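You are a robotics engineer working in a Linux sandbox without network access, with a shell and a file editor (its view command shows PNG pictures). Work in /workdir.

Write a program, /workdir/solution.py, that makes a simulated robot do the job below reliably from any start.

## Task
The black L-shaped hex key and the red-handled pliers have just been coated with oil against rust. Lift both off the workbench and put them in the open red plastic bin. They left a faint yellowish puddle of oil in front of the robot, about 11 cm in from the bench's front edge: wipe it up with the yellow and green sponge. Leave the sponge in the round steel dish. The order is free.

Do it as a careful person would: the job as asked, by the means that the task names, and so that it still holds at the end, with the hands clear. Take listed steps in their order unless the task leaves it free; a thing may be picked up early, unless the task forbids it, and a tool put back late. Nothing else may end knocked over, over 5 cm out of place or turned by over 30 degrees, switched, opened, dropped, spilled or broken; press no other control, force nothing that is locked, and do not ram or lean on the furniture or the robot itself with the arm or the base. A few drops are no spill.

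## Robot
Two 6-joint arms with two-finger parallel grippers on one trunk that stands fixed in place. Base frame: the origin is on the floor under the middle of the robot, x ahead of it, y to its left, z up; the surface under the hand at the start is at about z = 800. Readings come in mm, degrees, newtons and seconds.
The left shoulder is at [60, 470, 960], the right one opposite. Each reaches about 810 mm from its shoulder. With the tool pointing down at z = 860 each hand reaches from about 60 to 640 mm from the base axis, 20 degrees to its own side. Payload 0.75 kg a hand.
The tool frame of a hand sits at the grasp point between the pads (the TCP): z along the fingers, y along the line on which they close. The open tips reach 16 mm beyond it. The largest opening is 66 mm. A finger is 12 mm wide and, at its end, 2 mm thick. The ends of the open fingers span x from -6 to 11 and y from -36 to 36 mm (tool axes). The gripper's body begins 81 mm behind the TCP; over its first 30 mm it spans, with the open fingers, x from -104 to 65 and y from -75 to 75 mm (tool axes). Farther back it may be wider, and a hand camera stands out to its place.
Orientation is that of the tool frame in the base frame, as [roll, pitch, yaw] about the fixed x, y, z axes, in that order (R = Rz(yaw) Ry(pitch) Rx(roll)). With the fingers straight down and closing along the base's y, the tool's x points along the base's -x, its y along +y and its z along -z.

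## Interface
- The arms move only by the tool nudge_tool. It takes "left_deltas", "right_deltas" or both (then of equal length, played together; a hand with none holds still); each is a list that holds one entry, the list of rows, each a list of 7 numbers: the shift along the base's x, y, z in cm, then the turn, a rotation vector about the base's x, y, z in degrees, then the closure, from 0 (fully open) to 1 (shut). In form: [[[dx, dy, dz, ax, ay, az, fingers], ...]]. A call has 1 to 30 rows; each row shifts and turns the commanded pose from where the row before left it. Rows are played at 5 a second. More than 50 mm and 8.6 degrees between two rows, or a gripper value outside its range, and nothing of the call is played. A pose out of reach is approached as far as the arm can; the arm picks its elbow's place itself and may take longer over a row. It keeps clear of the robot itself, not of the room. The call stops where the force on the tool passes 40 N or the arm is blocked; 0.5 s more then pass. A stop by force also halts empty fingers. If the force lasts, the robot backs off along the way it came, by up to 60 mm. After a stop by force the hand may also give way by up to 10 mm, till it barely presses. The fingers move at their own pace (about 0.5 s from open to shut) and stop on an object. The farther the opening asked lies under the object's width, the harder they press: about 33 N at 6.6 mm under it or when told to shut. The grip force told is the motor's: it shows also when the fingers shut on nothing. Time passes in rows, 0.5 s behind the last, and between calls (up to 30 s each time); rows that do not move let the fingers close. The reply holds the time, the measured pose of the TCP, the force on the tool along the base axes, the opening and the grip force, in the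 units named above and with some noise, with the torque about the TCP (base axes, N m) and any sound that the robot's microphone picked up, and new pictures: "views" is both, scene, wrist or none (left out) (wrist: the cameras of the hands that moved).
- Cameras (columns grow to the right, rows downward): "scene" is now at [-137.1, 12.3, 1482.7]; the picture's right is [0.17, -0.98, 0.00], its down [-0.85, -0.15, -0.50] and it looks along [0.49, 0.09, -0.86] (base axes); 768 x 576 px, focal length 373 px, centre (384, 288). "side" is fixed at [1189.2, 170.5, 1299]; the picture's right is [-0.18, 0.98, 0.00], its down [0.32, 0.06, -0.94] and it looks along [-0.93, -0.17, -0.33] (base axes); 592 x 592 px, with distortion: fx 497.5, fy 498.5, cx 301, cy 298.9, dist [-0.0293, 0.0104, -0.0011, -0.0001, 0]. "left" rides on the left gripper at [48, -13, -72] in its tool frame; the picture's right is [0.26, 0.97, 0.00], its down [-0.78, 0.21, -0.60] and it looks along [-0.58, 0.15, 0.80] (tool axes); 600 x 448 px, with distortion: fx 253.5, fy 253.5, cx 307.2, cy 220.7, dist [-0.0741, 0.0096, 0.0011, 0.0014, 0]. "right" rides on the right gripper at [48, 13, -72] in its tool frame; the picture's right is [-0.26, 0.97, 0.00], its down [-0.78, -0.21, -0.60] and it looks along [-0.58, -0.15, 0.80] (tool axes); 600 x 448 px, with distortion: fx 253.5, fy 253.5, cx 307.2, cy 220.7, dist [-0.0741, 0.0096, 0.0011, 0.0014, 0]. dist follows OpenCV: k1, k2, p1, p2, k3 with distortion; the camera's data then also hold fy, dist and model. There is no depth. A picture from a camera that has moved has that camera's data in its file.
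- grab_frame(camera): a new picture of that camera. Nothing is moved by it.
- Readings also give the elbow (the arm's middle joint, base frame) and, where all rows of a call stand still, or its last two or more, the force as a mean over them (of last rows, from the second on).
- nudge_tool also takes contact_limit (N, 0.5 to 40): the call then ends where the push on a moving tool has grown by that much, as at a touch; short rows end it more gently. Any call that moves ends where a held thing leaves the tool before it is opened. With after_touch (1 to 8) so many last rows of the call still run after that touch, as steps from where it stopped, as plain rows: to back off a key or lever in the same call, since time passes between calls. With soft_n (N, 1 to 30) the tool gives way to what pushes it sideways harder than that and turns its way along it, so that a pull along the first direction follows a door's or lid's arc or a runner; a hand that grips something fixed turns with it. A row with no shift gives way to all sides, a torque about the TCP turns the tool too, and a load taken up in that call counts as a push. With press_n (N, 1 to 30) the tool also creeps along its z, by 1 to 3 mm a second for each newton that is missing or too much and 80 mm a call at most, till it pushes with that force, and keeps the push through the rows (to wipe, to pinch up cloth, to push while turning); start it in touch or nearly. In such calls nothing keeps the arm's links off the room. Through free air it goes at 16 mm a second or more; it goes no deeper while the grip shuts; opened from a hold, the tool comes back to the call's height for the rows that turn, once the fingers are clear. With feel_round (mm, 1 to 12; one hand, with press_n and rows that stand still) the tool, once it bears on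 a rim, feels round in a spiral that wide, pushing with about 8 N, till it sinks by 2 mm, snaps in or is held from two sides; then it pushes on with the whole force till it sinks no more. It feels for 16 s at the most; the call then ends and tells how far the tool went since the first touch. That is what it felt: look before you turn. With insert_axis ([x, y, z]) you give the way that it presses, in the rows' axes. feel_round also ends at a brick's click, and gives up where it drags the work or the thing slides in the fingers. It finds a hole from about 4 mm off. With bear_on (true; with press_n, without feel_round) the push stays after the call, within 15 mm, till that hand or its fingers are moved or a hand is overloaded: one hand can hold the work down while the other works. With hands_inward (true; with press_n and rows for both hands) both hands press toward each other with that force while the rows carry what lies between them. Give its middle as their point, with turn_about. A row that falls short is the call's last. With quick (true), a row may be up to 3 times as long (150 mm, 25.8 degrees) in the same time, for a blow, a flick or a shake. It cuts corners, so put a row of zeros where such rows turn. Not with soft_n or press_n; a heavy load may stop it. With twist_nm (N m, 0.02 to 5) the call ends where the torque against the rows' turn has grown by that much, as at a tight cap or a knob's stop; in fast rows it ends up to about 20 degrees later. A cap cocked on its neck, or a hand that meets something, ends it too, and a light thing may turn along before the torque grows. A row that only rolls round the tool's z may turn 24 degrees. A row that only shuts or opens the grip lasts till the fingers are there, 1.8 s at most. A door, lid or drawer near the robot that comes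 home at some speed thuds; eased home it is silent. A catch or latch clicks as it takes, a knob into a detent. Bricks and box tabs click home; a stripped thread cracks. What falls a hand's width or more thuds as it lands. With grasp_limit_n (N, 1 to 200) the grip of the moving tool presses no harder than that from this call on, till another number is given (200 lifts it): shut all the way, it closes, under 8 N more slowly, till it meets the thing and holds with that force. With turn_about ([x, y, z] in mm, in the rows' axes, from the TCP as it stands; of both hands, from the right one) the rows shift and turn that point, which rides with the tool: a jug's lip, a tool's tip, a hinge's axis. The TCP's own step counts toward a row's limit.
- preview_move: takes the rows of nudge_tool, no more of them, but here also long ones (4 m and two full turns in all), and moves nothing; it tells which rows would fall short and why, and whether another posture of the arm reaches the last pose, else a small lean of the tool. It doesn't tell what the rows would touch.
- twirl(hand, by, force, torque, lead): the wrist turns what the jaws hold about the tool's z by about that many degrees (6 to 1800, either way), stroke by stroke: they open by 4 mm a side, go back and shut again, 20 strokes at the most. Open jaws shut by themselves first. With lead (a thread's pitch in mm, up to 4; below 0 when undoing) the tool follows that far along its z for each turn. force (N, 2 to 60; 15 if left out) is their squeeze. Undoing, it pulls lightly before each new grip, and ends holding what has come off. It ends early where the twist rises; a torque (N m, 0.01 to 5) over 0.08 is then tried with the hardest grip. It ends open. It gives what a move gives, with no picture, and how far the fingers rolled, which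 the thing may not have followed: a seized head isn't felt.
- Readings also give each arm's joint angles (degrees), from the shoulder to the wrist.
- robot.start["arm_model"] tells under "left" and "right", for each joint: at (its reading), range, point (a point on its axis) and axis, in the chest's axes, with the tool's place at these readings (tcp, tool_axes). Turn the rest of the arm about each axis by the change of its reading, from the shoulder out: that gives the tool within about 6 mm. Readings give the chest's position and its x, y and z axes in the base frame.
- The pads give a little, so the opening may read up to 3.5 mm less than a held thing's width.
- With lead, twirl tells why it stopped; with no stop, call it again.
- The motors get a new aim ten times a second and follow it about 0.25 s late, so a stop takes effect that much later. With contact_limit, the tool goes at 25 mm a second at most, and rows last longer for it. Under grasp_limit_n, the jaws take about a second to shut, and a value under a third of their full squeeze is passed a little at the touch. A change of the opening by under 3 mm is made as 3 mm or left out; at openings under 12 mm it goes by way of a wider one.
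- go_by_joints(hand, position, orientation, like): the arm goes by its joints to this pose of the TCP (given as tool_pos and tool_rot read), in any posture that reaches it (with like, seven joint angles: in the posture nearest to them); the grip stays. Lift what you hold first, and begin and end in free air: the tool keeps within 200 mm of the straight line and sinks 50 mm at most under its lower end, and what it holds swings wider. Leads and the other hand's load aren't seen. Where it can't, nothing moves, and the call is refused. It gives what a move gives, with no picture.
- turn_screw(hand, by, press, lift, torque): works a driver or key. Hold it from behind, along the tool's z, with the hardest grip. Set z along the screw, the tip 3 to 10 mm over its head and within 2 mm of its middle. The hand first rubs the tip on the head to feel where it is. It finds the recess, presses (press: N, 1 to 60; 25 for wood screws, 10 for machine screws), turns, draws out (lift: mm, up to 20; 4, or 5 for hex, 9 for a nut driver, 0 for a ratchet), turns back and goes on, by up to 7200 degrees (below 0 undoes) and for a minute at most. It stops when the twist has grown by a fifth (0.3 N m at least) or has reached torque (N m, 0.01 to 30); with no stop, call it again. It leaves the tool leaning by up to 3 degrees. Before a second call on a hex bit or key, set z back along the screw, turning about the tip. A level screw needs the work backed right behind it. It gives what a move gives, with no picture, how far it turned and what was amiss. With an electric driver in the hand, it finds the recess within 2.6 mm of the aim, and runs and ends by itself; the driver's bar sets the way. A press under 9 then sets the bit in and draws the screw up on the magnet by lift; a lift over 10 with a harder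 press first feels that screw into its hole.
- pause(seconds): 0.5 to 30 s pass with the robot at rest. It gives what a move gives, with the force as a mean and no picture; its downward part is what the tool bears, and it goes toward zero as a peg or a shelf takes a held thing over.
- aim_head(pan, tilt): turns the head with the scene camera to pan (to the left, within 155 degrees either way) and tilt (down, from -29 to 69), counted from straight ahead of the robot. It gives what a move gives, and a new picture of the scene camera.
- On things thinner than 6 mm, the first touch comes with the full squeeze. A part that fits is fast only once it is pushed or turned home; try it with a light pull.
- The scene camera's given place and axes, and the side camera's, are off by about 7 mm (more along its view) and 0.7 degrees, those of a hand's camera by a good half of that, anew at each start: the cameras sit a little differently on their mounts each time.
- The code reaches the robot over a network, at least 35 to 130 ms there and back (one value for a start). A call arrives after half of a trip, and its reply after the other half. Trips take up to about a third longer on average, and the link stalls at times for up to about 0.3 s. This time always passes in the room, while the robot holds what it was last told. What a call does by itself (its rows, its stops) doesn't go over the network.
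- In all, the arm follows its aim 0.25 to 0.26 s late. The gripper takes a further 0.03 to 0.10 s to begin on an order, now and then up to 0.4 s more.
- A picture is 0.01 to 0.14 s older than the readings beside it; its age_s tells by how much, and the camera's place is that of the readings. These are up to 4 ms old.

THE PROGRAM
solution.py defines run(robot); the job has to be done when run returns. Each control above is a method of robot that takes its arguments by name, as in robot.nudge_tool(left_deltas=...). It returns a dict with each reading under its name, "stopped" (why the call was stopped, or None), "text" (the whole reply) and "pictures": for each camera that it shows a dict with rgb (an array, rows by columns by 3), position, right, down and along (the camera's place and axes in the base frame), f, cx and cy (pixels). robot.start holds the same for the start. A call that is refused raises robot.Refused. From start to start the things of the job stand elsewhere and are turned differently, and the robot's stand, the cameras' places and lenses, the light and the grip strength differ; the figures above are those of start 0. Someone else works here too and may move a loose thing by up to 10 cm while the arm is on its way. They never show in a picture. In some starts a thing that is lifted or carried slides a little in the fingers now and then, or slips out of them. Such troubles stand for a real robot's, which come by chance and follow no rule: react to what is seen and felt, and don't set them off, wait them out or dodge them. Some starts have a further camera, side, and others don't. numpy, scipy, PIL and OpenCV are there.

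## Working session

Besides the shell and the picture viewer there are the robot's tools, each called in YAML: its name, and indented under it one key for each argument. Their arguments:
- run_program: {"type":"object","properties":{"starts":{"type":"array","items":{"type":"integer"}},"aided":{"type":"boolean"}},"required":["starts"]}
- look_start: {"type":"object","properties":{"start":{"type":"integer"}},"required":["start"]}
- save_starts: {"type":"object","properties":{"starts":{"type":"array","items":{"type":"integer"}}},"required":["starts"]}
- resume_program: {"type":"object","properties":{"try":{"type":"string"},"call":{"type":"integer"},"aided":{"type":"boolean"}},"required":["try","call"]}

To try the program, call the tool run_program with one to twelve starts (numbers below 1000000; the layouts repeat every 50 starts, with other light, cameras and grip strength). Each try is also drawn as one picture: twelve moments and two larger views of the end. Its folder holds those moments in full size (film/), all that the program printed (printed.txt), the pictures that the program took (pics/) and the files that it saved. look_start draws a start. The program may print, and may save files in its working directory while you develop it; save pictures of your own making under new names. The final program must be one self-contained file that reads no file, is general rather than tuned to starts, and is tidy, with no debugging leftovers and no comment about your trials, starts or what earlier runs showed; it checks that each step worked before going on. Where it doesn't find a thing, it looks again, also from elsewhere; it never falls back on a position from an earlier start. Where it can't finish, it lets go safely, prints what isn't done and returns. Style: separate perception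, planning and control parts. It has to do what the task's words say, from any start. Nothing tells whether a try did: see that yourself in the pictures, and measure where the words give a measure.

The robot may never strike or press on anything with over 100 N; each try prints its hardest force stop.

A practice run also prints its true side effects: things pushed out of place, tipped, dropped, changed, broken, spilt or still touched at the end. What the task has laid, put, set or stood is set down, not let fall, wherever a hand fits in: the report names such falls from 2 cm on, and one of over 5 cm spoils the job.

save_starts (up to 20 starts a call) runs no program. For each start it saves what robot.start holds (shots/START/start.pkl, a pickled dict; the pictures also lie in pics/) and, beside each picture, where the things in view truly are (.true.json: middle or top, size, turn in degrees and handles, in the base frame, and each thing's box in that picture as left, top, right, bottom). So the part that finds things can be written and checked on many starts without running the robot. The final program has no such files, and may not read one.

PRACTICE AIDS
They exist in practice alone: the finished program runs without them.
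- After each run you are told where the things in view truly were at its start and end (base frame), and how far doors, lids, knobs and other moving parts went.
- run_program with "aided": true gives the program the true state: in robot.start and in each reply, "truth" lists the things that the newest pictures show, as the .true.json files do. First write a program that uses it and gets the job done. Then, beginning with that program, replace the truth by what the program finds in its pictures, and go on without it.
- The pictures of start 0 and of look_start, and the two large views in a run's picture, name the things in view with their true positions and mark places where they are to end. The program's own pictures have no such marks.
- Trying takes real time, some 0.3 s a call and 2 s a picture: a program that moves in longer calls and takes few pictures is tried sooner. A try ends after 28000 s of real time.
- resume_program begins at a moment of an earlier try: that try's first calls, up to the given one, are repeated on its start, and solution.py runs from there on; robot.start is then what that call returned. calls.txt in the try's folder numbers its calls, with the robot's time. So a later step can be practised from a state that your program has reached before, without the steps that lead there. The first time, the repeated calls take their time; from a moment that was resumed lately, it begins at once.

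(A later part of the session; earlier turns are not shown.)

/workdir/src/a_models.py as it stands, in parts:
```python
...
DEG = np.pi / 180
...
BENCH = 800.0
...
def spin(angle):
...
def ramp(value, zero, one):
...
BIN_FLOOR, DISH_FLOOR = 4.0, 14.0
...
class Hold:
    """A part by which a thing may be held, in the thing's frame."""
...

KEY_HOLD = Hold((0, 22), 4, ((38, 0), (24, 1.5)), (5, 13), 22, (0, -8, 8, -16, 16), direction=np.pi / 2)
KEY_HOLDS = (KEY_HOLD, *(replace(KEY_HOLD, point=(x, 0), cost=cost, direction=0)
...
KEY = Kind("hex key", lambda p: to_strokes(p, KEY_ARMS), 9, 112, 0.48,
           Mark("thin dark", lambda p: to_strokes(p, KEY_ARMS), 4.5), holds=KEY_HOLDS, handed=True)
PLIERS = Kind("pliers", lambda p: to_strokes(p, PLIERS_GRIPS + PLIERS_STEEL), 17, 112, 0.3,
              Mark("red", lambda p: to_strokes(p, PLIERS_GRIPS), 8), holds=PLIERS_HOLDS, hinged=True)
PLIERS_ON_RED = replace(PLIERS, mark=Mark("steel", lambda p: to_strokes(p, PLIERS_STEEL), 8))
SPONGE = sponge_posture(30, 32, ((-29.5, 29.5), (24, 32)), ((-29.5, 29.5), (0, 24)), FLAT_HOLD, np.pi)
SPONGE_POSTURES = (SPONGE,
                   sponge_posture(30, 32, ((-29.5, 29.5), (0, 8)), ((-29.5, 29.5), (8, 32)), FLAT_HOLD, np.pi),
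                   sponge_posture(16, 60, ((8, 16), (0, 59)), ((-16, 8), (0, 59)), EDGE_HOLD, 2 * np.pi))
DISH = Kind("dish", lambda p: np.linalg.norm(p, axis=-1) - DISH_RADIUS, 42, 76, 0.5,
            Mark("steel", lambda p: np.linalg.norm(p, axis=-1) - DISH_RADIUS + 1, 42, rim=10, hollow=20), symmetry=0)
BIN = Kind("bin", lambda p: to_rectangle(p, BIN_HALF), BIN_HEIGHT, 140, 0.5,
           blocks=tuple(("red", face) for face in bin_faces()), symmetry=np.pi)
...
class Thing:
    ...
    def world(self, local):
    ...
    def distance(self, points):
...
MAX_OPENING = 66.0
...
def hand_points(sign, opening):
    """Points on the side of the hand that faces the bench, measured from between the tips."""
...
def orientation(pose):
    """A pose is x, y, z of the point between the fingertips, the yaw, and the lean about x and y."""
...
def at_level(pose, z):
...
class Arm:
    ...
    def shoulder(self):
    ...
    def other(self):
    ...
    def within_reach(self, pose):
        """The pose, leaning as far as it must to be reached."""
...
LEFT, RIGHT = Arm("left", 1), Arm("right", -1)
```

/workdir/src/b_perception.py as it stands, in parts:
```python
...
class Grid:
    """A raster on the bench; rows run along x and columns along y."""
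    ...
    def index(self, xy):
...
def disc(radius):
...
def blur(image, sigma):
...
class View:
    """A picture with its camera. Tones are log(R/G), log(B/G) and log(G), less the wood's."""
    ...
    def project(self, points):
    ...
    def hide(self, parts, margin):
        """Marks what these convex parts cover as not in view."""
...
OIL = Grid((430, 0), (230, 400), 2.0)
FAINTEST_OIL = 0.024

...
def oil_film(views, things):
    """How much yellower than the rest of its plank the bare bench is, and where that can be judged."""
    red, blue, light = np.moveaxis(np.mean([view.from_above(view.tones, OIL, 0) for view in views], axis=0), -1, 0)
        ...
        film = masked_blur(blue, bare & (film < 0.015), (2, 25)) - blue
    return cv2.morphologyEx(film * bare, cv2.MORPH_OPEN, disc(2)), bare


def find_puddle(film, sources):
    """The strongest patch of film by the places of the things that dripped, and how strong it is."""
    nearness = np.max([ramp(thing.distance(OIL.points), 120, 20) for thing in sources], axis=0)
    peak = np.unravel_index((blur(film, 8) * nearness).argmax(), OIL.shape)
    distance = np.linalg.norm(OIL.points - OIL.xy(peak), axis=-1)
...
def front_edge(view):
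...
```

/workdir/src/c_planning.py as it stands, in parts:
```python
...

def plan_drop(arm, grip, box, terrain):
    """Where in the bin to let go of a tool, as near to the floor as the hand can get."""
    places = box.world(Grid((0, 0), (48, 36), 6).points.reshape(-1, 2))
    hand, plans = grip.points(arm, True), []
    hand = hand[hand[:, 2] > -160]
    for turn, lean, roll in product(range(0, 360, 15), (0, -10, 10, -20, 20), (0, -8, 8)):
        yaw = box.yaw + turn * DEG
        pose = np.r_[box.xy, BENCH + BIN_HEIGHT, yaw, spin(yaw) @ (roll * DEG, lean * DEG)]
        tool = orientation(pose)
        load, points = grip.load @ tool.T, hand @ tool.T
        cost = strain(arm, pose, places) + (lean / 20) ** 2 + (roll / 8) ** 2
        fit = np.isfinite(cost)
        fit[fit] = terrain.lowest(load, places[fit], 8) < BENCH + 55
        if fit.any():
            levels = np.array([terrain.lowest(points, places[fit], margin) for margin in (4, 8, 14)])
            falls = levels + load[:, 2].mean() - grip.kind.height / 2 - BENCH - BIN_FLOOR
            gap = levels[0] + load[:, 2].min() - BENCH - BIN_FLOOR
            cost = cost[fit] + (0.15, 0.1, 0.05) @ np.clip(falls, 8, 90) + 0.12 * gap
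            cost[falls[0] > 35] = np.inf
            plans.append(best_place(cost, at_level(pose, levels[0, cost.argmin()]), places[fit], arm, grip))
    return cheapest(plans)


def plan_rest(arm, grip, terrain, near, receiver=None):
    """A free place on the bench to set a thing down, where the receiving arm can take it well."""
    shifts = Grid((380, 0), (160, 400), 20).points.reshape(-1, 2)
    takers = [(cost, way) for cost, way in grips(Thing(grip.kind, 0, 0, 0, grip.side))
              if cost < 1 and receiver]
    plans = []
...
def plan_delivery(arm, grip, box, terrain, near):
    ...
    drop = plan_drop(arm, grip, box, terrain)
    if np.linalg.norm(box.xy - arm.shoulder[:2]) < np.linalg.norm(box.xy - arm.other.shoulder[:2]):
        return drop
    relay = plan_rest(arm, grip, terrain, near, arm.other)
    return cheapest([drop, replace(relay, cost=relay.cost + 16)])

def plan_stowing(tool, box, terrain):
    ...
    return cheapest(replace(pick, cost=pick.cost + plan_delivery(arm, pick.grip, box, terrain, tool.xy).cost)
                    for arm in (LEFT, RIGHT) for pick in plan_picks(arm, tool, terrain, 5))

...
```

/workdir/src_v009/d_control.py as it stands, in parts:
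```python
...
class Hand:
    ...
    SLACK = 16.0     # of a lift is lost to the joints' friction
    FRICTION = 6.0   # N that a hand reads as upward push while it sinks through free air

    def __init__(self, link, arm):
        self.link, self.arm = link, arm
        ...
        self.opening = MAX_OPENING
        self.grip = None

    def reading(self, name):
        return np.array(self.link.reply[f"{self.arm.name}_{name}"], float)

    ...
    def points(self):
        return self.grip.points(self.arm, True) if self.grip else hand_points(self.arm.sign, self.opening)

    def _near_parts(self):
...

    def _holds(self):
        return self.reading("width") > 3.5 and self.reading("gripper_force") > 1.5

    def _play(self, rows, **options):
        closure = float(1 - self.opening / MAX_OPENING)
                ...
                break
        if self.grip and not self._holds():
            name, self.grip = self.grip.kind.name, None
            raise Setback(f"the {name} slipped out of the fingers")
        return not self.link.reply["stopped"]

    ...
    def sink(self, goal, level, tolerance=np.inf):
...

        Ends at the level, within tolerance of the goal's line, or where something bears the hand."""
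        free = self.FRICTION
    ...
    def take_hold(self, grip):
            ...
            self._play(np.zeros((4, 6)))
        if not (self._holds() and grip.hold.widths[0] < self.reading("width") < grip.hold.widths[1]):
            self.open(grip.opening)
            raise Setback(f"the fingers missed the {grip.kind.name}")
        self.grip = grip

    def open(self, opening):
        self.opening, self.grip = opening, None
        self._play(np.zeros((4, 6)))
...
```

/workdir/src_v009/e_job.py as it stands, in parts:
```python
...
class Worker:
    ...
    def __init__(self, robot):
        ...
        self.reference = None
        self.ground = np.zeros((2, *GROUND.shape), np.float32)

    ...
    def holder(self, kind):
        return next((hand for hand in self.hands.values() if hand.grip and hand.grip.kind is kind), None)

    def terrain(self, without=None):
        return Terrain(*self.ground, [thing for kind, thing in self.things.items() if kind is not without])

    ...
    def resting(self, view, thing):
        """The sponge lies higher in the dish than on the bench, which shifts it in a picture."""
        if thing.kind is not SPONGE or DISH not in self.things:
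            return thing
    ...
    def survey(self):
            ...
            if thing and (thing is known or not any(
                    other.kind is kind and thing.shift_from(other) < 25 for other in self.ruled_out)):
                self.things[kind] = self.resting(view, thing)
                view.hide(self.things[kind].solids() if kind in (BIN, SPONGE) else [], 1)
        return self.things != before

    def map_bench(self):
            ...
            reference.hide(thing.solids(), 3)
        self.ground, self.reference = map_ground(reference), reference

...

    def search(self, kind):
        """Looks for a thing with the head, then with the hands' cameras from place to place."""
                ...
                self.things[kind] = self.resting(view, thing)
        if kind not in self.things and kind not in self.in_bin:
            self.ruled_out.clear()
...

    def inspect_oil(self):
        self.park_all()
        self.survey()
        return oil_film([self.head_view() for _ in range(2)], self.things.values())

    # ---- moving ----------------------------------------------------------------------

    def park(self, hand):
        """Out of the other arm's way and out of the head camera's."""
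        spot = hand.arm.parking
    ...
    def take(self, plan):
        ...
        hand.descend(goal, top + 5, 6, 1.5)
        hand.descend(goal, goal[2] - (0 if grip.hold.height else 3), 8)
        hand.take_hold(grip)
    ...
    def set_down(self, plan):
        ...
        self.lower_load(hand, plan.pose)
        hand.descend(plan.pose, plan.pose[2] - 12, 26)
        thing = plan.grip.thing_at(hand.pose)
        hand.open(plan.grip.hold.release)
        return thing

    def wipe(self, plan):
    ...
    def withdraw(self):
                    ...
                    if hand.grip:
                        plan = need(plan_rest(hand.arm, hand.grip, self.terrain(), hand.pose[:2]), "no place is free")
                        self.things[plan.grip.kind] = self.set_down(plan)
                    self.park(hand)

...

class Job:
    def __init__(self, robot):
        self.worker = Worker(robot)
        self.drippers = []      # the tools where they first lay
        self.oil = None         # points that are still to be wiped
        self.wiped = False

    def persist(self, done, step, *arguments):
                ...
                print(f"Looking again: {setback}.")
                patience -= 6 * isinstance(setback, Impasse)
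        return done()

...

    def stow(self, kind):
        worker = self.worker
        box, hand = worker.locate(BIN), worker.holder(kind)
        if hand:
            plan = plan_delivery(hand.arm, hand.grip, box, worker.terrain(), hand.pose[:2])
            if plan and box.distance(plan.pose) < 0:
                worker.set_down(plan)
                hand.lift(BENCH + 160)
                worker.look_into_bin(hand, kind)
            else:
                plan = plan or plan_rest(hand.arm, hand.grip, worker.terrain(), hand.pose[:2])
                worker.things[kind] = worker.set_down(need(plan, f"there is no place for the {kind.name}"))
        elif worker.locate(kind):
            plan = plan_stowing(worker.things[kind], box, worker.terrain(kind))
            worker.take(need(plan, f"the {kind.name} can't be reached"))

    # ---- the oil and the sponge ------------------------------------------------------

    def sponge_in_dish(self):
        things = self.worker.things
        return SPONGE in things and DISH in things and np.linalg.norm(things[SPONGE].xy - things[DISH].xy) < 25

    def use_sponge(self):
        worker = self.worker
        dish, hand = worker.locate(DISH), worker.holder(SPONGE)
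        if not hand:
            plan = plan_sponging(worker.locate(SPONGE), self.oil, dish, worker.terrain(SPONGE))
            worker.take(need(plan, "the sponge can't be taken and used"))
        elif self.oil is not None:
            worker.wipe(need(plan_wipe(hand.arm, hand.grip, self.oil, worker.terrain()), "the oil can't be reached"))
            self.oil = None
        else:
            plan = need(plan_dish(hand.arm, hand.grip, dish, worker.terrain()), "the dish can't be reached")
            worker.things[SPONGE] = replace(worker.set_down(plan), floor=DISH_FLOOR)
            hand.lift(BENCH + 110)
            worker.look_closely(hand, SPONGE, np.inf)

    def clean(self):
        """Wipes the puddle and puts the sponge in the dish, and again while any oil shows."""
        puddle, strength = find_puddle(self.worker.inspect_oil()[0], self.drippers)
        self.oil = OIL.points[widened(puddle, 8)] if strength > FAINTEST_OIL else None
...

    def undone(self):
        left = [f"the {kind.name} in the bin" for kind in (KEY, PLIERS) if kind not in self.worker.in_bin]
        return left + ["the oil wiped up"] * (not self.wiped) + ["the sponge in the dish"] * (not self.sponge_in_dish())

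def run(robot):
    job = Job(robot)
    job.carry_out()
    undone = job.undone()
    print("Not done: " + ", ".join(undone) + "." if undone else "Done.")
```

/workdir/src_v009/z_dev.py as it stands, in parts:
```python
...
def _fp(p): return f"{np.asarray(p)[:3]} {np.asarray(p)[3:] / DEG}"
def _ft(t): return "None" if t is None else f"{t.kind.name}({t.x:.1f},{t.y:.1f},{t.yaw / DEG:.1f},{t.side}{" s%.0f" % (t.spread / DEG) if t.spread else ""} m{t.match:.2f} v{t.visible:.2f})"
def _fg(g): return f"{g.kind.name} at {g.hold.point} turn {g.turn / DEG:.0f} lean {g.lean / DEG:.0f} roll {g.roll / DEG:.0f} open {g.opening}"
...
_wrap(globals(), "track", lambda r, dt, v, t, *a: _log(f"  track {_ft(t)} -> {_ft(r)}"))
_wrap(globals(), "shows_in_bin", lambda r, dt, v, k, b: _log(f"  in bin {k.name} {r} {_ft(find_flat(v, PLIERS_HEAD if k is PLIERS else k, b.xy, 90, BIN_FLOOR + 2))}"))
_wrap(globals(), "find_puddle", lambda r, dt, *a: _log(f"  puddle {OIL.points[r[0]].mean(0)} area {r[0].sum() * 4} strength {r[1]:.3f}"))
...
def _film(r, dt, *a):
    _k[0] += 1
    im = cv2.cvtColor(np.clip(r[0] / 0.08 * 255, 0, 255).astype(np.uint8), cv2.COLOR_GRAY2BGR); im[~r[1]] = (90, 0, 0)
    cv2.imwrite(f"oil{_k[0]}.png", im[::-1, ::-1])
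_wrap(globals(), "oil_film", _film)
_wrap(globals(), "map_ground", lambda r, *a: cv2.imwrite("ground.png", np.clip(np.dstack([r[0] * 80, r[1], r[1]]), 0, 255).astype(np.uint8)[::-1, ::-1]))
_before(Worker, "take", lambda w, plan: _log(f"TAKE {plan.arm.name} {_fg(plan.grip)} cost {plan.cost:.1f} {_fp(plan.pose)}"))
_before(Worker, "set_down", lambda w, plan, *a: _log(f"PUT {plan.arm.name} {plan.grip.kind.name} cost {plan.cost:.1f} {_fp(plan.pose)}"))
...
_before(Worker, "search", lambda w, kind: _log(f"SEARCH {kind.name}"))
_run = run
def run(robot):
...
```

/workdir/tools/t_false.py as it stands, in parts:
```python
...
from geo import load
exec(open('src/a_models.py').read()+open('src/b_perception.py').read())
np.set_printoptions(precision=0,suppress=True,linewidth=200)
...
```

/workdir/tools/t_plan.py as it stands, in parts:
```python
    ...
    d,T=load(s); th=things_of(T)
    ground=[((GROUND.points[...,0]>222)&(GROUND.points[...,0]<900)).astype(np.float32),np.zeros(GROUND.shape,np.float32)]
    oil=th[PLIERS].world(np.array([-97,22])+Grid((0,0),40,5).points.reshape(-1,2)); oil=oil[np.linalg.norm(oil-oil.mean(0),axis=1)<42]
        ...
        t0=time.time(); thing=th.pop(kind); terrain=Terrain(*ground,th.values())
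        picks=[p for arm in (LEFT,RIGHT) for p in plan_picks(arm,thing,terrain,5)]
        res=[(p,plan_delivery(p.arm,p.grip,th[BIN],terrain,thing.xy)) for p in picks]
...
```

View /workdir/view/a.png

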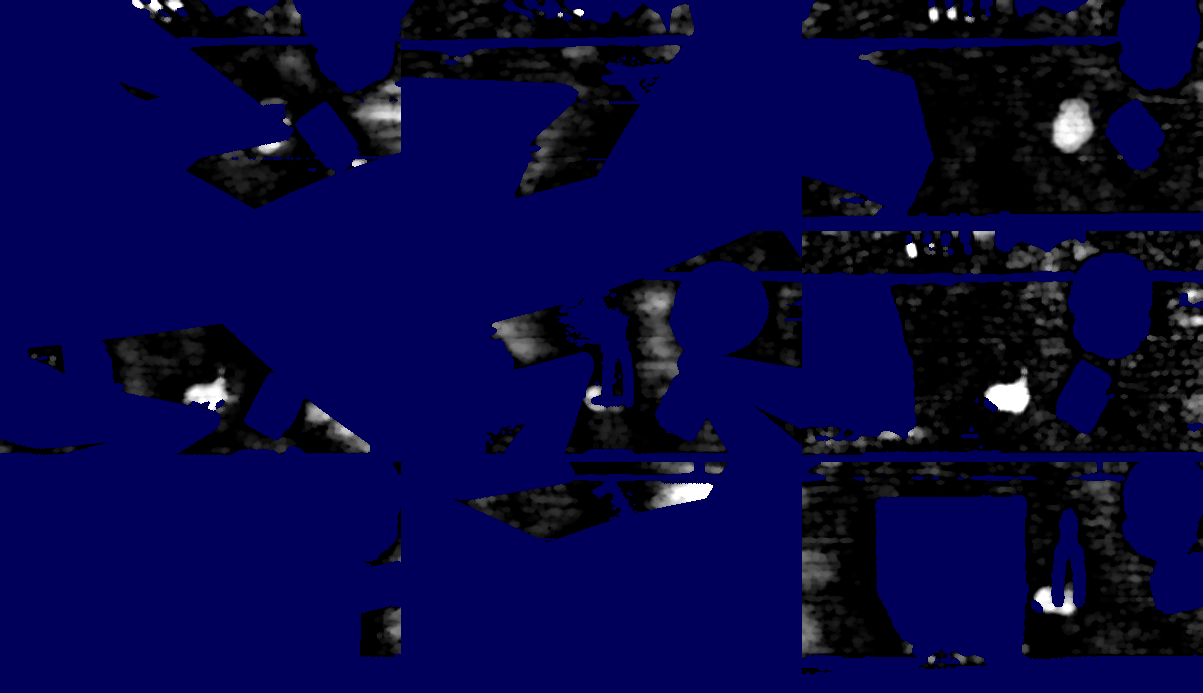

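```bash
cd /workdir; cat > /tmp/e.py <<'E'
import sys; sys.path.insert(0,'tools')
from sub import sub
sub('src/b_perception.py',[
('''disc(2)), bare


def find_puddle''','''disc(2))


def find_puddle'''),
('"""How much yellower than the rest of its plank the bare bench is, and where that can be judged."""','"""How much yellower than the rest of its plank the bare bench is."""'),
('''"""The strongest patch of film by the places of the things that dripped, and how strong it is."""
    nearness = np.max([ramp(thing.distance(OIL.points), 120, 20) for thing in sources], axis=0)
    peak = np.unravel_index((blur(film, 8) * nearness).argmax(), OIL.shape)''',
'''"""The strongest patch of film, by preference where the things lay that dripped, and how strong it is."""
    likely = 0.5 * ramp(np.linalg.norm(OIL.points - OIL_MIDDLE, axis=-1), 300, 150)
    for thing in sources:
        likely = np.maximum(likely, ramp(thing.distance(OIL.points), 120, 20))
    peak = np.unravel_index((blur(film, 8) * likely).argmax(), OIL.shape)'''),
('FAINTEST_OIL = 0.024','OIL_MIDDLE = np.array([380.0, 0.0])   # in front of the robot\nFAINTEST_OIL = 0.024'),
])
sub('src/c_planning.py',[
(('def plan_drop','def plan_rest'),'''def plan_drop(arm, grip, box, terrain):
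    """Where in the bin to let go of a tool: as low as the hand can get, and with one end on the floor."""
    places = box.world(Grid((0, 0), (48, 36), 6).points.reshape(-1, 2))
    hand, floor, plans = hand_points(arm.sign, grip.hold.release), BENCH + BIN_FLOOR, []
    hand = hand[hand[:, 2] > -160]
    for turn, lean, roll in product(range(0, 360, 15), (0, -10, 10, -20, 20), (0, -8, 8)):
        yaw = box.yaw + turn * DEG
        pose = np.r_[box.xy, BENCH + 70, yaw, spin(yaw) @ (roll * DEG, lean * DEG)]
        tool = orientation(pose)
        load, points = grip.load @ tool.T, hand @ tool.T
        cost = strain(arm, pose, places) + (lean / 20) ** 2 + (roll / 8) ** 2
        fit = np.isfinite(cost)
        fit[fit] = terrain.lowest(load, places[fit], 8) < BENCH + 70
        if fit.any():
            bare, loaded = (np.array([terrain.lowest(part, places[fit], margin) for margin in (4, 8, 14)])
                            for part in (points, load))
            levels, low, high = np.maximum(bare, loaded), load[:, 2].min(), load[:, 2].max()
            falls = levels + (low + high - grip.kind.height) / 2 - floor
            gap = np.maximum(np.maximum(bare[1], levels[0]) + low - floor, 0)
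            cost = cost[fit] + (0.15, 0.1, 0.05) @ np.clip(falls, 8, 90) + 0.3 * gap + 4 * ramp(falls[0], 33, 43)
            cost[falls[0] > 43] = np.inf
            plans.append(best_place(cost, at_level(pose, levels[0, cost.argmin()]), places[fit], arm, grip))
    return cheapest(plans)


'''),
('if cost < 1 and receiver]','if cost < 2 and receiver]'),
('''    if np.linalg.norm(box.xy - arm.shoulder[:2]) < np.linalg.norm(box.xy - arm.other.shoulder[:2]):
        return drop
''','''    if box.y * arm.sign > 0:
        return drop
'''),
('relay.cost + 16','relay.cost + 18'),
('for arm in (LEFT, RIGHT) for pick in plan_picks(arm, tool, terrain, 5))','for arm in (LEFT, RIGHT) for pick in plan_picks(arm, tool, terrain, 9))'),
])
sub('src/d_control.py',[
('''    FRICTION = 6.0   # N that a hand reads as upward push while it sinks through free air
''','''    FRICTION = 6.0   # N that a hand reads as upward push while it sinks through free air
    STIFFNESS = 0.5  # N more push for each mm that the command lies deeper
'''),
('''        self.grip = None

''','''        self.grip = None
        self.firm = None    # width and force of the grip, for as long as it can be trusted

'''),
('''        return self.grip.points(self.arm, True) if self.grip else hand_points(self.arm.sign, self.opening)
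''','''        if not self.grip:
            return hand_points(self.arm.sign, self.opening)
        sag = 0 if self.firm else 40
        return np.vstack([self.grip.points(self.arm, True), self.grip.load + (0, 0, sag)])
'''),
(('    def _holds(self):','    def _play'),'''    def _feel(self):
        return float(self.reading("width")), float(self.reading("gripper_force"))

    def _check_grip(self):
        width, force = self._feel()
        name = self.grip.kind.name
        if width < 3.5 or force < 1.5:
            self.grip = self.firm = None
            raise Setback(f"the {name} slipped out of the fingers")
        if self.firm and (abs(width - self.firm[0]) > 4 or force < 0.62 * self.firm[1]):
            self.firm = None
            raise Setback(f"the {name} slid in the fingers")

'''),
('''        if self.grip and not self._holds():
            name, self.grip = self.grip.kind.name, None
            raise Setback(f"the {name} slipped out of the fingers")
''','''        if self.grip:
            self._check_grip()
'''),
(('        Ends at the level, within tolerance','    def rub'),'''        Ends at the level, within tolerance of the goal's line, or resting lightly on what bears the hand."""
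        unmet = 0.0
        for _ in range(30):
            before = self.pose[2]
            if before < level + 1.5 and np.linalg.norm(self.pose[:2] - goal[:2]) < tolerance or before < level - 4:
                return
            step = np.clip(before - level + 1, 0.5, 15)
            self.move([self.arm.within_reach(at_level(goal, before - step))], 8)
            gained, push = before - self.pose[2], self.reading("ft_force")[2] - self.FRICTION
            unmet = (gained < 0.7 * step) * unmet + step - gained
            if gained < 0.7 * step and push > 4.5:
                self.move([at_level(self.pose, self.pose[2] + min(unmet, (push - 3) / self.STIFFNESS))], 8)
                return

    def descend(self, goal, level, allowance, tolerance=np.inf):
        """Sinks to the level, or to a touch no more than allowance above it; a loose load may touch sooner."""
        self.sink(goal, level, tolerance)
        if self.pose[2] > level + allowance and (self.firm or not self.grip):
            self.firm = None
            raise Setback(f"the {self.arm.name} hand met something on its way down")

'''),
('''        if not (self._holds() and grip.hold.widths[0] < self.reading("width") < grip.hold.widths[1]):
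''','''        width, force = self._feel()
        if force < 4 or not grip.hold.widths[0] < width < grip.hold.widths[1]:
'''),
('''        self.grip = grip

''','''        self.grip, self.firm = grip, (width, force)

'''),
('self.opening, self.grip = opening, None','self.opening, self.grip, self.firm = opening, None, None'),
])
sub('src/e_job.py',[
('self.ground = np.zeros((2, *GROUND.shape), np.float32)','self.edge, self.clutter = PLATFORM_EDGE, np.zeros(GROUND.shape, np.float32)'),
('hand.grip.kind is kind)','hand.grip.kind == kind)'),
('''        return Terrain(*self.ground, [thing for kind, thing in self.things.items() if kind is not without])''',
'''        return Terrain(self.edge, self.clutter, [thing for kind, thing in self.things.items() if kind != without])'''),
('if thing.kind is not SPONGE or','if thing.kind != SPONGE or'),
('other.kind is kind and','other.kind == kind and'),
('''        return self.things != before
''','''        if DISH not in self.things and SPONGE in self.things and sponge_in_dish(before):
            x, y = before[DISH].xy + self.things[SPONGE].xy - before[SPONGE].xy    # the sponge masks its shine
            self.things[DISH] = replace(before[DISH], x=x, y=y)
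        return self.things != before
'''),
('''        self.ground, self.reference = map_ground(reference), reference''','''        self.edge = front_edge(reference)
        self.clutter, self.reference = map_clutter(reference, self.edge), reference'''),
(('    def search(self, kind):','        if kind not in self.things and kind not in self.in_bin:'),'''    def hand_over(self, spot):
        """Brings a hand's camera over the spot."""
        arm, pose = plan_viewpoint(spot)
        hand = self.hands[arm]
        if not hand.grip:
            hand.opening = MAX_OPENING
        self.travel(hand, pose, pose[2])
        return hand

    def step_back(self):
        self.park_all()
        self.survey()

    def search(self, kind):
        """Looks for a thing with the head, then with the hands' cameras from place to place."""
        self.step_back()
        for spot in search_spots(self.things.get(BIN)):
            if kind in self.things or kind in self.in_bin or kind is BIN:
                break
            hand = self.hand_over(spot)
            if kind in (KEY, PLIERS) and BIN in self.things and self.things[BIN].distance(spot) < 0:
                self.look_into_bin(hand, kind)
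                continue
            view = self.look(hand)
            if thing := find(view, kind, spot, 180):
                self.things[kind] = self.resting(view, thing)
'''),
(('    def inspect_oil','    # ---- moving'),'''    def inspect_oil(self):
        self.step_back()
        return oil_film([self.head_view() for _ in range(2)], self.things.values())

    def inspect_oil_closely(self, spot):
        film = oil_film([self.look(self.hand_over(spot))], self.things.values())
        return film * (np.linalg.norm(OIL.points - spot, axis=-1) < 130)

'''),
('''        hand.descend(goal, goal[2] - (0 if grip.hold.height else 3), 8)''','''        hand.descend(goal, goal[2] - (0 if kind == SPONGE else 3), 8)'''),
('''        hand.descend(plan.pose, plan.pose[2] - 12, 26)
        thing = plan.grip.thing_at(hand.pose)
        hand.open(plan.grip.hold.release)
        return thing
''','''        beyond = 0 if plan.grip.kind == SPONGE else 12
        hand.descend(plan.pose, plan.pose[2] - beyond, beyond + 14)
        thing = plan.grip.thing_at(hand.pose)
        hand.open(plan.grip.hold.release)
        return thing

    def put_aside(self, hand):
        """Sets the load down on a free place nearby, to be taken anew."""
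        kind = hand.grip.kind
        plan = plan_rest(hand.arm, hand.grip, self.terrain(), hand.pose[:2])
        self.things[kind] = self.set_down(need(plan, f"there is no place for the {kind.name}"))
'''),
('''                        plan = need(plan_rest(hand.arm, hand.grip, self.terrain(), hand.pose[:2]), "no place is free")
                        self.things[plan.grip.kind] = self.set_down(plan)
''','''                        self.put_aside(hand)
'''),
('''class Job:
''','''def sponge_in_dish(things):
    return SPONGE in things and DISH in things and np.linalg.norm(things[SPONGE].xy - things[DISH].xy) < 28


class Job:
'''),
('''        self.oil = None         # points that are still to be wiped
''','''        self.puddle, self.strength = None, 0.0
        self.oil = None         # points that are still to be wiped
'''),
('''                patience -= 6 * isinstance(setback, Impasse)
''','''                if isinstance(setback, Impasse):
                    patience -= 6
                    with suppress(Setback):
                        self.worker.step_back()
'''),
(('    def stow(self, kind):','    def undone'),'''    def stow(self, kind):
        worker = self.worker
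        box, hand = worker.locate(BIN), worker.holder(kind)
        if not hand:
            if worker.locate(kind):
                plan = plan_stowing(worker.things[kind], box, worker.terrain(kind))
                worker.take(need(plan, f"the {kind.name} can't be reached"))
            return
        plan = hand.firm and plan_delivery(hand.arm, hand.grip, box, worker.terrain(), hand.pose[:2])
        if not plan:
            worker.put_aside(hand)
        elif box.distance(plan.pose) > 0:
            worker.things[kind] = worker.set_down(plan)
        else:
            worker.set_down(plan)
            hand.lift(BENCH + 160)
            worker.look_into_bin(hand, kind)

    # ---- the oil and the sponge ------------------------------------------------------

    def find_oil(self):
        """Looks for the puddle with the head, then from close by."""
        puddle, strength = find_puddle(self.worker.inspect_oil(), self.drippers)
        for spot in [thing.xy for thing in self.drippers] + [OIL_MIDDLE]:
            if strength < FAINTEST_OIL:
                closer = find_puddle(self.worker.inspect_oil_closely(spot), self.drippers)
                puddle, strength = closer if closer[1] > 2 * FAINTEST_OIL else (puddle, strength)
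        self.puddle, self.strength, self.oil = puddle, strength, OIL.points[widened(puddle, 8)]

    def check_oil(self):
        rest = oil_left(self.worker.inspect_oil(), self.puddle, self.strength)
        self.wiped = self.strength > FAINTEST_OIL and not rest.any()
        self.oil = OIL.points[widened(rest, 15)] if rest.any() else None

    def use_sponge(self):
        worker = self.worker
        dish, hand = worker.locate(DISH), worker.holder(SPONGE)
        if not hand:
            plan = plan_sponging(worker.locate(SPONGE), self.oil, dish, worker.terrain(SPONGE))
            worker.take(need(plan, "the sponge can't be taken and used"))
        elif not hand.firm:
            worker.put_aside(hand)
        elif self.oil is not None:
            worker.wipe(need(plan_wipe(hand.arm, hand.grip, self.oil, worker.terrain()), "the oil can't be reached"))
            self.oil = None
        else:
            plan = need(plan_dish(hand.arm, hand.grip, dish, worker.terrain()), "the dish can't be reached")
            worker.things[SPONGE] = replace(worker.set_down(plan), floor=DISH_FLOOR)
            hand.lift(BENCH + 130)
            worker.look_closely(hand, SPONGE, np.inf)

    def sponge_done(self):
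        return self.oil is None and sponge_in_dish(self.worker.things)

    def clean(self):
        """Wipes the puddle and puts the sponge in the dish, and again while any oil shows."""
        self.persist(lambda: self.puddle is not None, self.find_oil)
        for _ in range(4):
            if self.sponge_done() or not self.persist(self.sponge_done, self.use_sponge):
                break
            with suppress(Setback):
                self.check_oil()
        self.oil = None
        self.persist(self.sponge_done, self.use_sponge)

    def carry_out(self):
        worker = self.worker
        if self.persist(lambda: worker.reference is not None, worker.map_bench):
            self.drippers = [worker.things[kind] for kind in (PLIERS, KEY) if kind in worker.things]
            for kind in (KEY, PLIERS, KEY):
                if not self.persist(lambda: kind in worker.in_bin, self.stow, kind):
                    worker.withdraw()
            self.clean()

'''),
('''        return left + ["the oil wiped up"] * (not self.wiped) + ["the sponge in the dish"] * (not self.sponge_in_dish())''',
'''        left += ["the oil wiped up"] * (not self.wiped)
        return left + ["the sponge in the dish"] * (not sponge_in_dish(self.worker.things))'''),
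('''    job.carry_out()
    undone''','''    for stage in (job.carry_out, job.worker.withdraw):
        try:
            stage()
        except (ArithmeticError, AttributeError, LookupError, TypeError, ValueError, cv2.error) as fault:
            print(f"Stopped by a fault: {fault!r}.")
    undone'''),
])
sub('src/z_dev.py',[
('''_ft(find_flat(v, PLIERS_HEAD if k is PLIERS else k, b.xy, 90, BIN_FLOOR + 2))''','''_ft(find_flat(v, PLIERS_ON_RED if k is PLIERS else k, b.xy, 90, BIN_FLOOR + 2))'''),
('np.clip(r[0] / 0.08 * 255, 0, 255).astype(np.uint8), cv2.COLOR_GRAY2BGR); im[~r[1]] = (90, 0, 0)','np.clip(r / 0.08 * 255, 0, 255).astype(np.uint8), cv2.COLOR_GRAY2BGR)'),
(('_wrap(globals(), "map_ground"','_before(Worker, "take"'),'''_wrap(globals(), "map_clutter", lambda r, dt, v, e: (cv2.imwrite("ground.png", np.clip(r, 0, 255).astype(np.uint8)[::-1, ::-1]), _log(f"  edge {e}")))
def _held(v, dt, h, ref):
    if h.grip:
        im = v.rgb[..., ::-1].copy(); p = h.pose
        n = len(h.grip.load) // 2
        for x, y in v.project((h.grip.load[:n] + h.grip.load[n:]) / 2 @ orientation(p).T + p[:3]): cv2.circle(im, (int(x), int(y)), 2, (0, 255, 255), -1)
        cv2.imwrite(f"held{_n[0]:03d}.png", im)
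_wrap(Hand, "look", _held)
_before(Hand, "open", lambda h, o: h.grip and _log(f"  RELEASE {h.grip.kind.name} z {h.pose[2]:.1f} load low {(h.grip.load @ orientation(h.pose).T)[:, 2].min() + h.pose[2]:.0f} high {(h.grip.load @ orientation(h.pose).T)[:, 2].max() + h.pose[2]:.0f}"))
'''),
(('_run = run',None),'''_carry = Job.carry_out
def _carry_out(job):
    try:
        _carry(job)
    except Exception:
        print(_tb.format_exc()); raise
Job.carry_out = _carry_out
'''),
('{t.kind.name}({t.x:.1f}','{t.kind.name}{[k is t.kind for k in SPONGE_POSTURES].index(True) if t.kind == SPONGE else ""}({t.x:.1f}'),
])
sub('tools/t_plan.py',[
("ground=[((GROUND.points[...,0]>222)&(GROUND.points[...,0]<900)).astype(np.float32),np.zeros(GROUND.shape,np.float32)]",
 "v=View(d['pictures']['scene']); v.hide(th[BIN].solids(),8); ground=[front_edge(v),np.zeros(GROUND.shape,np.float32)]"),
("terrain,5)","terrain,9)"),
])
E
python3 /tmp/e.py && ./build.sh z_dev && python3 tools/t_plan.py $(seq 0 29)
```

```text
 0 | l (42, 0) t0 l-16 r0 o38 c0.8 -> 5.3 bin [365. 322. 824.] [384.   0.   0.] 4s | r (-14, 0) t0 l0 r0 o66 c0.0 -> 18.6 relay [307. -12. 800.] [120.   0.   0.] 2s | r (0, 0) t0 l0 r0 o66 c0.0 wipe 0.0 dish 0.0 0s
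 1 | l (42, 0) t180 l-8 r16 o38 c4.7 -> 3.2 bin [369. 304. 818.] [36.  6. -8.] 2s | l (-14, 0) t180 l24 r0 o66 c3.5 -> 12.2 bin [358. 297. 841.] [-84.   0.   0.] 2s | r (0, 0) t0 l0 r0 o66 c0.0 wipe 0.5 dish 0.0 0s
 2 | l (0, 22) t270 l-24 r0 o38 c6.5 -> 2.4 bin [347. 257. 811.] [-34.   0.   0.] 7s | l (-14, 0) t180 l-32 r0 o66 c5.6 -> 11.3 bin [346. 289. 840.] [-109.   -9.    3.] 2s | r (0, 0) t180 l0 r0 o66 c0.0 wipe 0.0 dish 0.0 0s
 3 | r (75, 0) t180 l-16 r8 o38 c7.1 -> 13.4 bin [397.  38. 851.] [196.  10.  -7.] 1s | r (-14, 0) t0 l8 r0 o66 c1.3 -> 20.3 bin [378.  74. 847.] [76. 19. -5.] 1s | r (0, 0) t0 l-16 r0 o66 c1.3 wipe 1.0 dish 0.5 0s
 4 | l (58, 0) t0 l-16 r8 o38 c7.3 -> 3.8 bin [388. 241. 813.] [389.  12.  -5.] 5s | r (-14, 0) t0 l0 r0 o66 c0.0 -> 18.8 relay [307. -32. 800.] [120.   0.   0.] 2s | r (0, 0) t180 l0 r0 o66 c0.0 wipe 0.1 dish 0.5 0s
 5 | l (42, 0) t180 l-16 r8 o38 c2.5 -> 3.5 bin [358. 289. 817.] [-44.  -7.  -7.] 8s | r (-14, 0) t0 l0 r0 o66 c0.0 -> 18.6 relay [280.   6. 800.] [90.  0.  0.] 1s | r (0, 0) t180 l0 r0 o66 c0.0 wipe 0.0 dish 0.0 0s
 6 | l (58, 0) t180 l-24 r-8 o38 c5.9 -> 6.7 bin [389. 212. 834.] [-91.   0.   0.] 6s | r (-14, 0) t0 l-8 r0 o66 c0.4 -> 18.7 relay [324. -14. 801.] [105.   8.   2.] 1s | r (0, 0) t180 l0 r0 o66 c0.0 wipe 0.1 dish 0.0 0s
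 7 | l (42, 0) t0 l-16 r-8 o38 c2.5 -> 5.2 bin [293. 177. 826.] [3. 0. 0.] 7s | r (-14, 0) t0 l0 r0 o66 c0.5 -> 19.3 relay [307. -52. 800.] [120.   0.   0.] 1s | r (0, 0) t180 l0 r0 o66 c0.0 wipe 0.0 dish 0.0 0s
 8 | l (42, 0) t180 l-8 r-8 o38 c2.5 -> 2.9 bin [353. 311. 810.] [56.  8. -6.] 4s | l (-14, 0) t0 l-32 r0 o66 c4.0 -> 11.9 bin [329. 333. 839.] [-64.  -9.  -4.] 2s | r (0, 0) t0 l-8 r0 o66 c0.2 wipe 0.0 dish 0.5 0s
 9 | l (0, 22) t90 l-16 r0 o38 c5.0 -> 2.4 bin [304. 327. 812.] [65.  0.  0.] 6s | r (-14, 0) t0 l0 r0 o66 c0.0 -> 18.6 relay [304. -14. 800.] [105.   0.   0.] 1s | r (0, 0) t180 l0 r0 o66 c0.0 wipe 0.0 dish 0.0 0s
10 | l (58, 0) t0 l-16 r0 o38 c2.7 -> 3.7 bin [320. 138. 810.] [289.  -7. -11.] 2s | r (-14, 0) t180 l0 r0 o66 c0.0 -> 18.8 relay [307. -32. 800.] [300.   0.   0.] 1s | r (0, 0) t180 l-16 r0 o66 c0.8 wipe 0.4 dish 0.5 0s
11 | l (42, 0) t180 l-16 r16 o38 c7.5 -> 3.5 bin [342. 221. 824.] [387.   5.  -9.] 3s | r (-14, 0) t180 l-8 r0 o66 c0.7 -> 18.6 relay [340.  -6. 801.] [450.   8.  -0.] 2s | r (0, 0) t180 l-16 r0 o66 c0.8 wipe 0.1 dish 0.5 0s
12 | l (42, 0) t180 l-16 r0 o38 c1.2 -> 3.3 bin [309. 176. 810.] [36.  6. -8.] 2s | r (-14, 0) t180 l0 r0 o66 c0.0 -> 20.0 relay [310. -70. 800.] [315.   0.   0.] 1s | r (0, 0) t180 l-16 r0 o66 c0.8 wipe 0.6 dish 0.5 0s
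13 | l (58, 0) t0 l24 r8 o38 c6.6 -> 5.7 bin [357. 178. 823.] [-23.  -3.  12.] 7s | r (-14, 0) t0 l-8 r0 o66 c0.2 -> 19.6 relay [347. -52. 801.] [120.   7.   4.] 1s | r (0, 0) t180 l0 r0 o66 c0.0 wipe 0.0 dish 0.0 0s
14 | l (42, 0) t180 l0 r0 o38 c0.8 -> 3.2 bin [341. 239. 816.] [298.  -9.  -5.] 7s | l (-14, 0) t180 l24 r0 o66 c3.5 -> 12.4 bin [323. 251. 841.] [-2.  0.  0.] 2s | r (0, 0) t0 l0 r0 o66 c0.0 wipe 0.5 dish 0.0 0s
15 | l (42, 0) t180 l-16 r0 o38 c1.3 -> 2.7 bin [374. 276. 810.] [379.   3.  -9.] 8s | r (-14, 0) t180 l0 r0 o66 c0.0 -> 18.5 relay [284.  -6. 800.] [435.   0.   0.] 1s | r (0, 0) t180 l-16 r0 o66 c0.8 wipe 0.3 dish 0.5 0s
16 | l (42, 0) t180 l-16 r8 o38 c2.9 -> 2.8 bin [306. 262. 817.] [48.  7. -7.] 4s | l (-14, 0) t180 l-32 r0 o66 c3.3 -> 11.3 bin [298. 246. 840.] [-72. -10.  -3.] 2s | r (0, 0) t180 l-16 r0 o66 c0.8 wipe 1.9 dish 0.5 0s
17 | l (42, 0) t180 l-16 r8 o38 c4.9 -> 3.5 bin [398. 248. 817.] [63.  9. -5.] 3s | r (-14, 0) t0 l-8 r0 o66 c0.4 -> 18.9 relay [344. -14. 801.] [105.   8.   2.] 1s | r (0, 0) t180 l0 r0 o66 c0.0 wipe 0.1 dish 0.1 0s
18 | l (0, 22) t90 l-32 r8 o38 c9.9 -> 2.9 bin [379. 217. 822.] [-138.    0.    0.] 1s | r (-14, 0) t0 l-8 r0 o66 c0.2 -> 18.9 relay [340.   6. 801.] [90.  8. -0.] 1s | r (0, 0) t0 l0 r0 o66 c0.0 wipe 0.0 dish 0.0 0s
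19 | l (0, 22) t90 l-16 r0 o38 c5.5 -> 2.4 bin [292. 280. 812.] [-8.  0.  0.] 4s | r (-14, 0) t180 l0 r0 o66 c0.0 -> 18.6 relay [284.  -6. 800.] [435.   0.   0.] 1s | r (0, 0) t180 l-8 r0 o66 c0.2 wipe 0.5 dish 0.5 0s
20 | l (42, 0) t180 l-8 r0 o38 c0.7 -> 3.6 bin [330. 273. 807.] [-92. -10.   0.] 7s | l (-14, 0) t180 l16 r0 o66 c3.9 -> 12.5 bin [321. 293. 834.] [-32.   0.   0.] 2s | r (0, 0) t180 l0 r0 o66 c0.0 wipe 0.5 dish 0.0 0s
21 | l (0, 22) t270 l-8 r0 o38 c6.0 -> 2.4 bin [316. 156. 806.] [-97.   0.   0.] 7s | r (-14, 0) t0 l-8 r0 o66 c0.2 -> 18.7 relay [307. -32. 801.] [120.   7.   4.] 2s | r (0, 0) t180 l0 r0 o66 c0.0 wipe 0.1 dish 0.0 0s
22 | l (0, 22) t90 l-24 r0 o38 c6.3 -> 2.4 bin [327. 322. 816.] [-16.   0.   0.] 7s | l (-14, 0) t0 l-32 r0 o66 c3.5 -> 11.6 bin [315. 316. 839.] [-91. -10.   0.] 2s | r (0, 0) t180 l-16 r0 o66 c0.8 wipe 1.2 dish 0.5 0s
23 | l (42, 0) t180 l-8 r-8 o38 c1.2 -> 3.1 bin [346. 307. 810.] [-59.  -9.  -5.] 4s | l (-14, 0) t0 l-32 r0 o66 c6.1 -> 11.8 bin [352. 319. 839.] [  1.   0. -10.] 2s | r (0, 0) t180 l-8 r0 o66 c0.2 wipe 0.4 dish 0.5 0s
24 | l (58, 0) t0 l0 r-16 o38 c10.4 -> 4.6 bin [360. 179. 829.] [61.  9. -5.] 1s | r (-14, 0) t180 l0 r0 o66 c0.2 -> 21.8 relay [344. -94. 800.] [285.   0.   0.] 1s | r (0, 0) t180 l-16 r0 o66 c0.8 wipe 0.6 dish 0.5 0s
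25 | l (58, 0) t0 l-16 r16 o38 c8.1 -> 4.0 bin [437. 248. 816.] [264. -11.  -7.] 2s | r (-14, 0) t0 l-24 r0 o66 c1.8 -> 19.0 relay [380.  26. 802.] [90. 24. -0.] 1s | r (0, 0) t180 l-8 r0 o66 c0.2 wipe 0.1 dish 0.5 0s
26 | l (58, 0) t0 l32 r-8 o38 c7.5 -> 7.5 bin [352. 298. 836.] [ 8. -1. 10.] 6s | r (-14, 0) t0 l-8 r0 o66 c0.4 -> 18.8 relay [340.   6. 801.] [90.  8. -0.] 1s | r (0, 0) t180 l0 r0 o66 c0.0 wipe 0.1 dish 0.5 0s
27 | l (58, 0) t0 l24 r-8 o38 c6.2 -> 6.4 bin [360. 195. 823.] [ 9. -9.  9.] 7s | r (-14, 0) t0 l0 r0 o66 c0.0 -> 18.8 relay [310. -30. 800.] [135.   0.   0.] 2s | r (0, 0) t0 l0 r0 o66 c0.0 wipe 0.1 dish 0.0 0s
28 | l (42, 0) t180 l0 r0 o38 c0.3 -> 3.2 bin [348. 270. 816.] [-71.  -9.  -3.] 7s | l (-14, 0) t180 l24 r0 o66 c3.5 -> 12.5 bin [345. 283. 841.] [-11.   0.   0.] 2s | r (0, 0) t180 l0 r0 o66 c0.0 wipe 0.5 dish 0.0 0s
29 | l (42, 0) t180 l-16 r0 o38 c0.8 -> 3.0 bin [382. 345. 810.] [72. 10. -3.] 6s | l (-14, 0) t0 l-32 r0 o66 c4.9 -> 12.0 bin [373. 337. 839.] [-48.  -7.  -7.] 2s | r (0, 0) t180 l-16 r0 o66 c0.8 wipe 0.0 dish 0.5 0s
```

```bash
cd /workdir; cat > /tmp/e.py <<'E'
import sys; sys.path.insert(0,'tools')
from sub import sub
sub('src/c_planning.py',[
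('''            gap = np.maximum(np.maximum(bare[1], levels[0]) + low - floor, 0)
            cost = cost[fit] + (0.15, 0.1, 0.05) @ np.clip(falls, 8, 90) + 0.3 * gap + 4 * ramp(falls[0], 33, 43)
''','''            gap = np.maximum(np.maximum(bare[1], levels[0]) + low - floor, 0) * ramp(falls[0], 8, 24)
            cost = cost[fit] + (0.15, 0.1, 0.05) @ np.clip(falls, 12, 90) + 0.3 * gap + 4 * ramp(falls[0], 33, 43)
'''),
])
sub('src/a_models.py',[('KEY_HOLD = Hold((0, 22), 4,','KEY_HOLD = Hold((0, 22), 6,')])
E
python3 /tmp/e.py && ./build.sh z_dev && python3 tools/t_plan.py 2 9 18 19 21 22 26 27 | cut -c1-90
```

```text
 2 | l (28, 0) t180 l16 r8 o38 c3.5 -> 5.5 bin [355. 280. 829.] [11. -8. -2.] 8s | l (-14,
 9 | l (42, 0) t180 l16 r-8 o38 c4.7 -> 5.6 bin [289. 311. 826.] [290.  -3.   8.] 6s | r (
18 | l (0, 22) t90 l-32 r8 o38 c11.9 -> 3.6 bin [379. 217. 822.] [-138.    0.    0.] 1s | 
19 | l (42, 0) t180 l-8 r-16 o38 c6.0 -> 3.9 bin [290. 292. 813.] [37.  6. -8.] 5s | r (-1
21 | l (0, 22) t270 l-8 r0 o38 c8.0 -> 3.6 bin [316. 156. 806.] [-97.   0.   0.] 7s | r (-
22 | l (28, 0) t0 l-24 r8 o38 c4.1 -> 7.0 bin [310. 340. 828.] [44. 13. -2.] 7s | l (-14, 
26 | l (58, 0) t0 l32 r-8 o38 c7.5 -> 7.5 bin [352. 298. 836.] [ 8. -1. 10.] 6s | r (-14, 
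27 | l (58, 0) t0 l24 r-8 o38 c6.2 -> 6.4 bin [360. 195. 823.] [ 9. -9.  9.] 7s | r (-14, 
```

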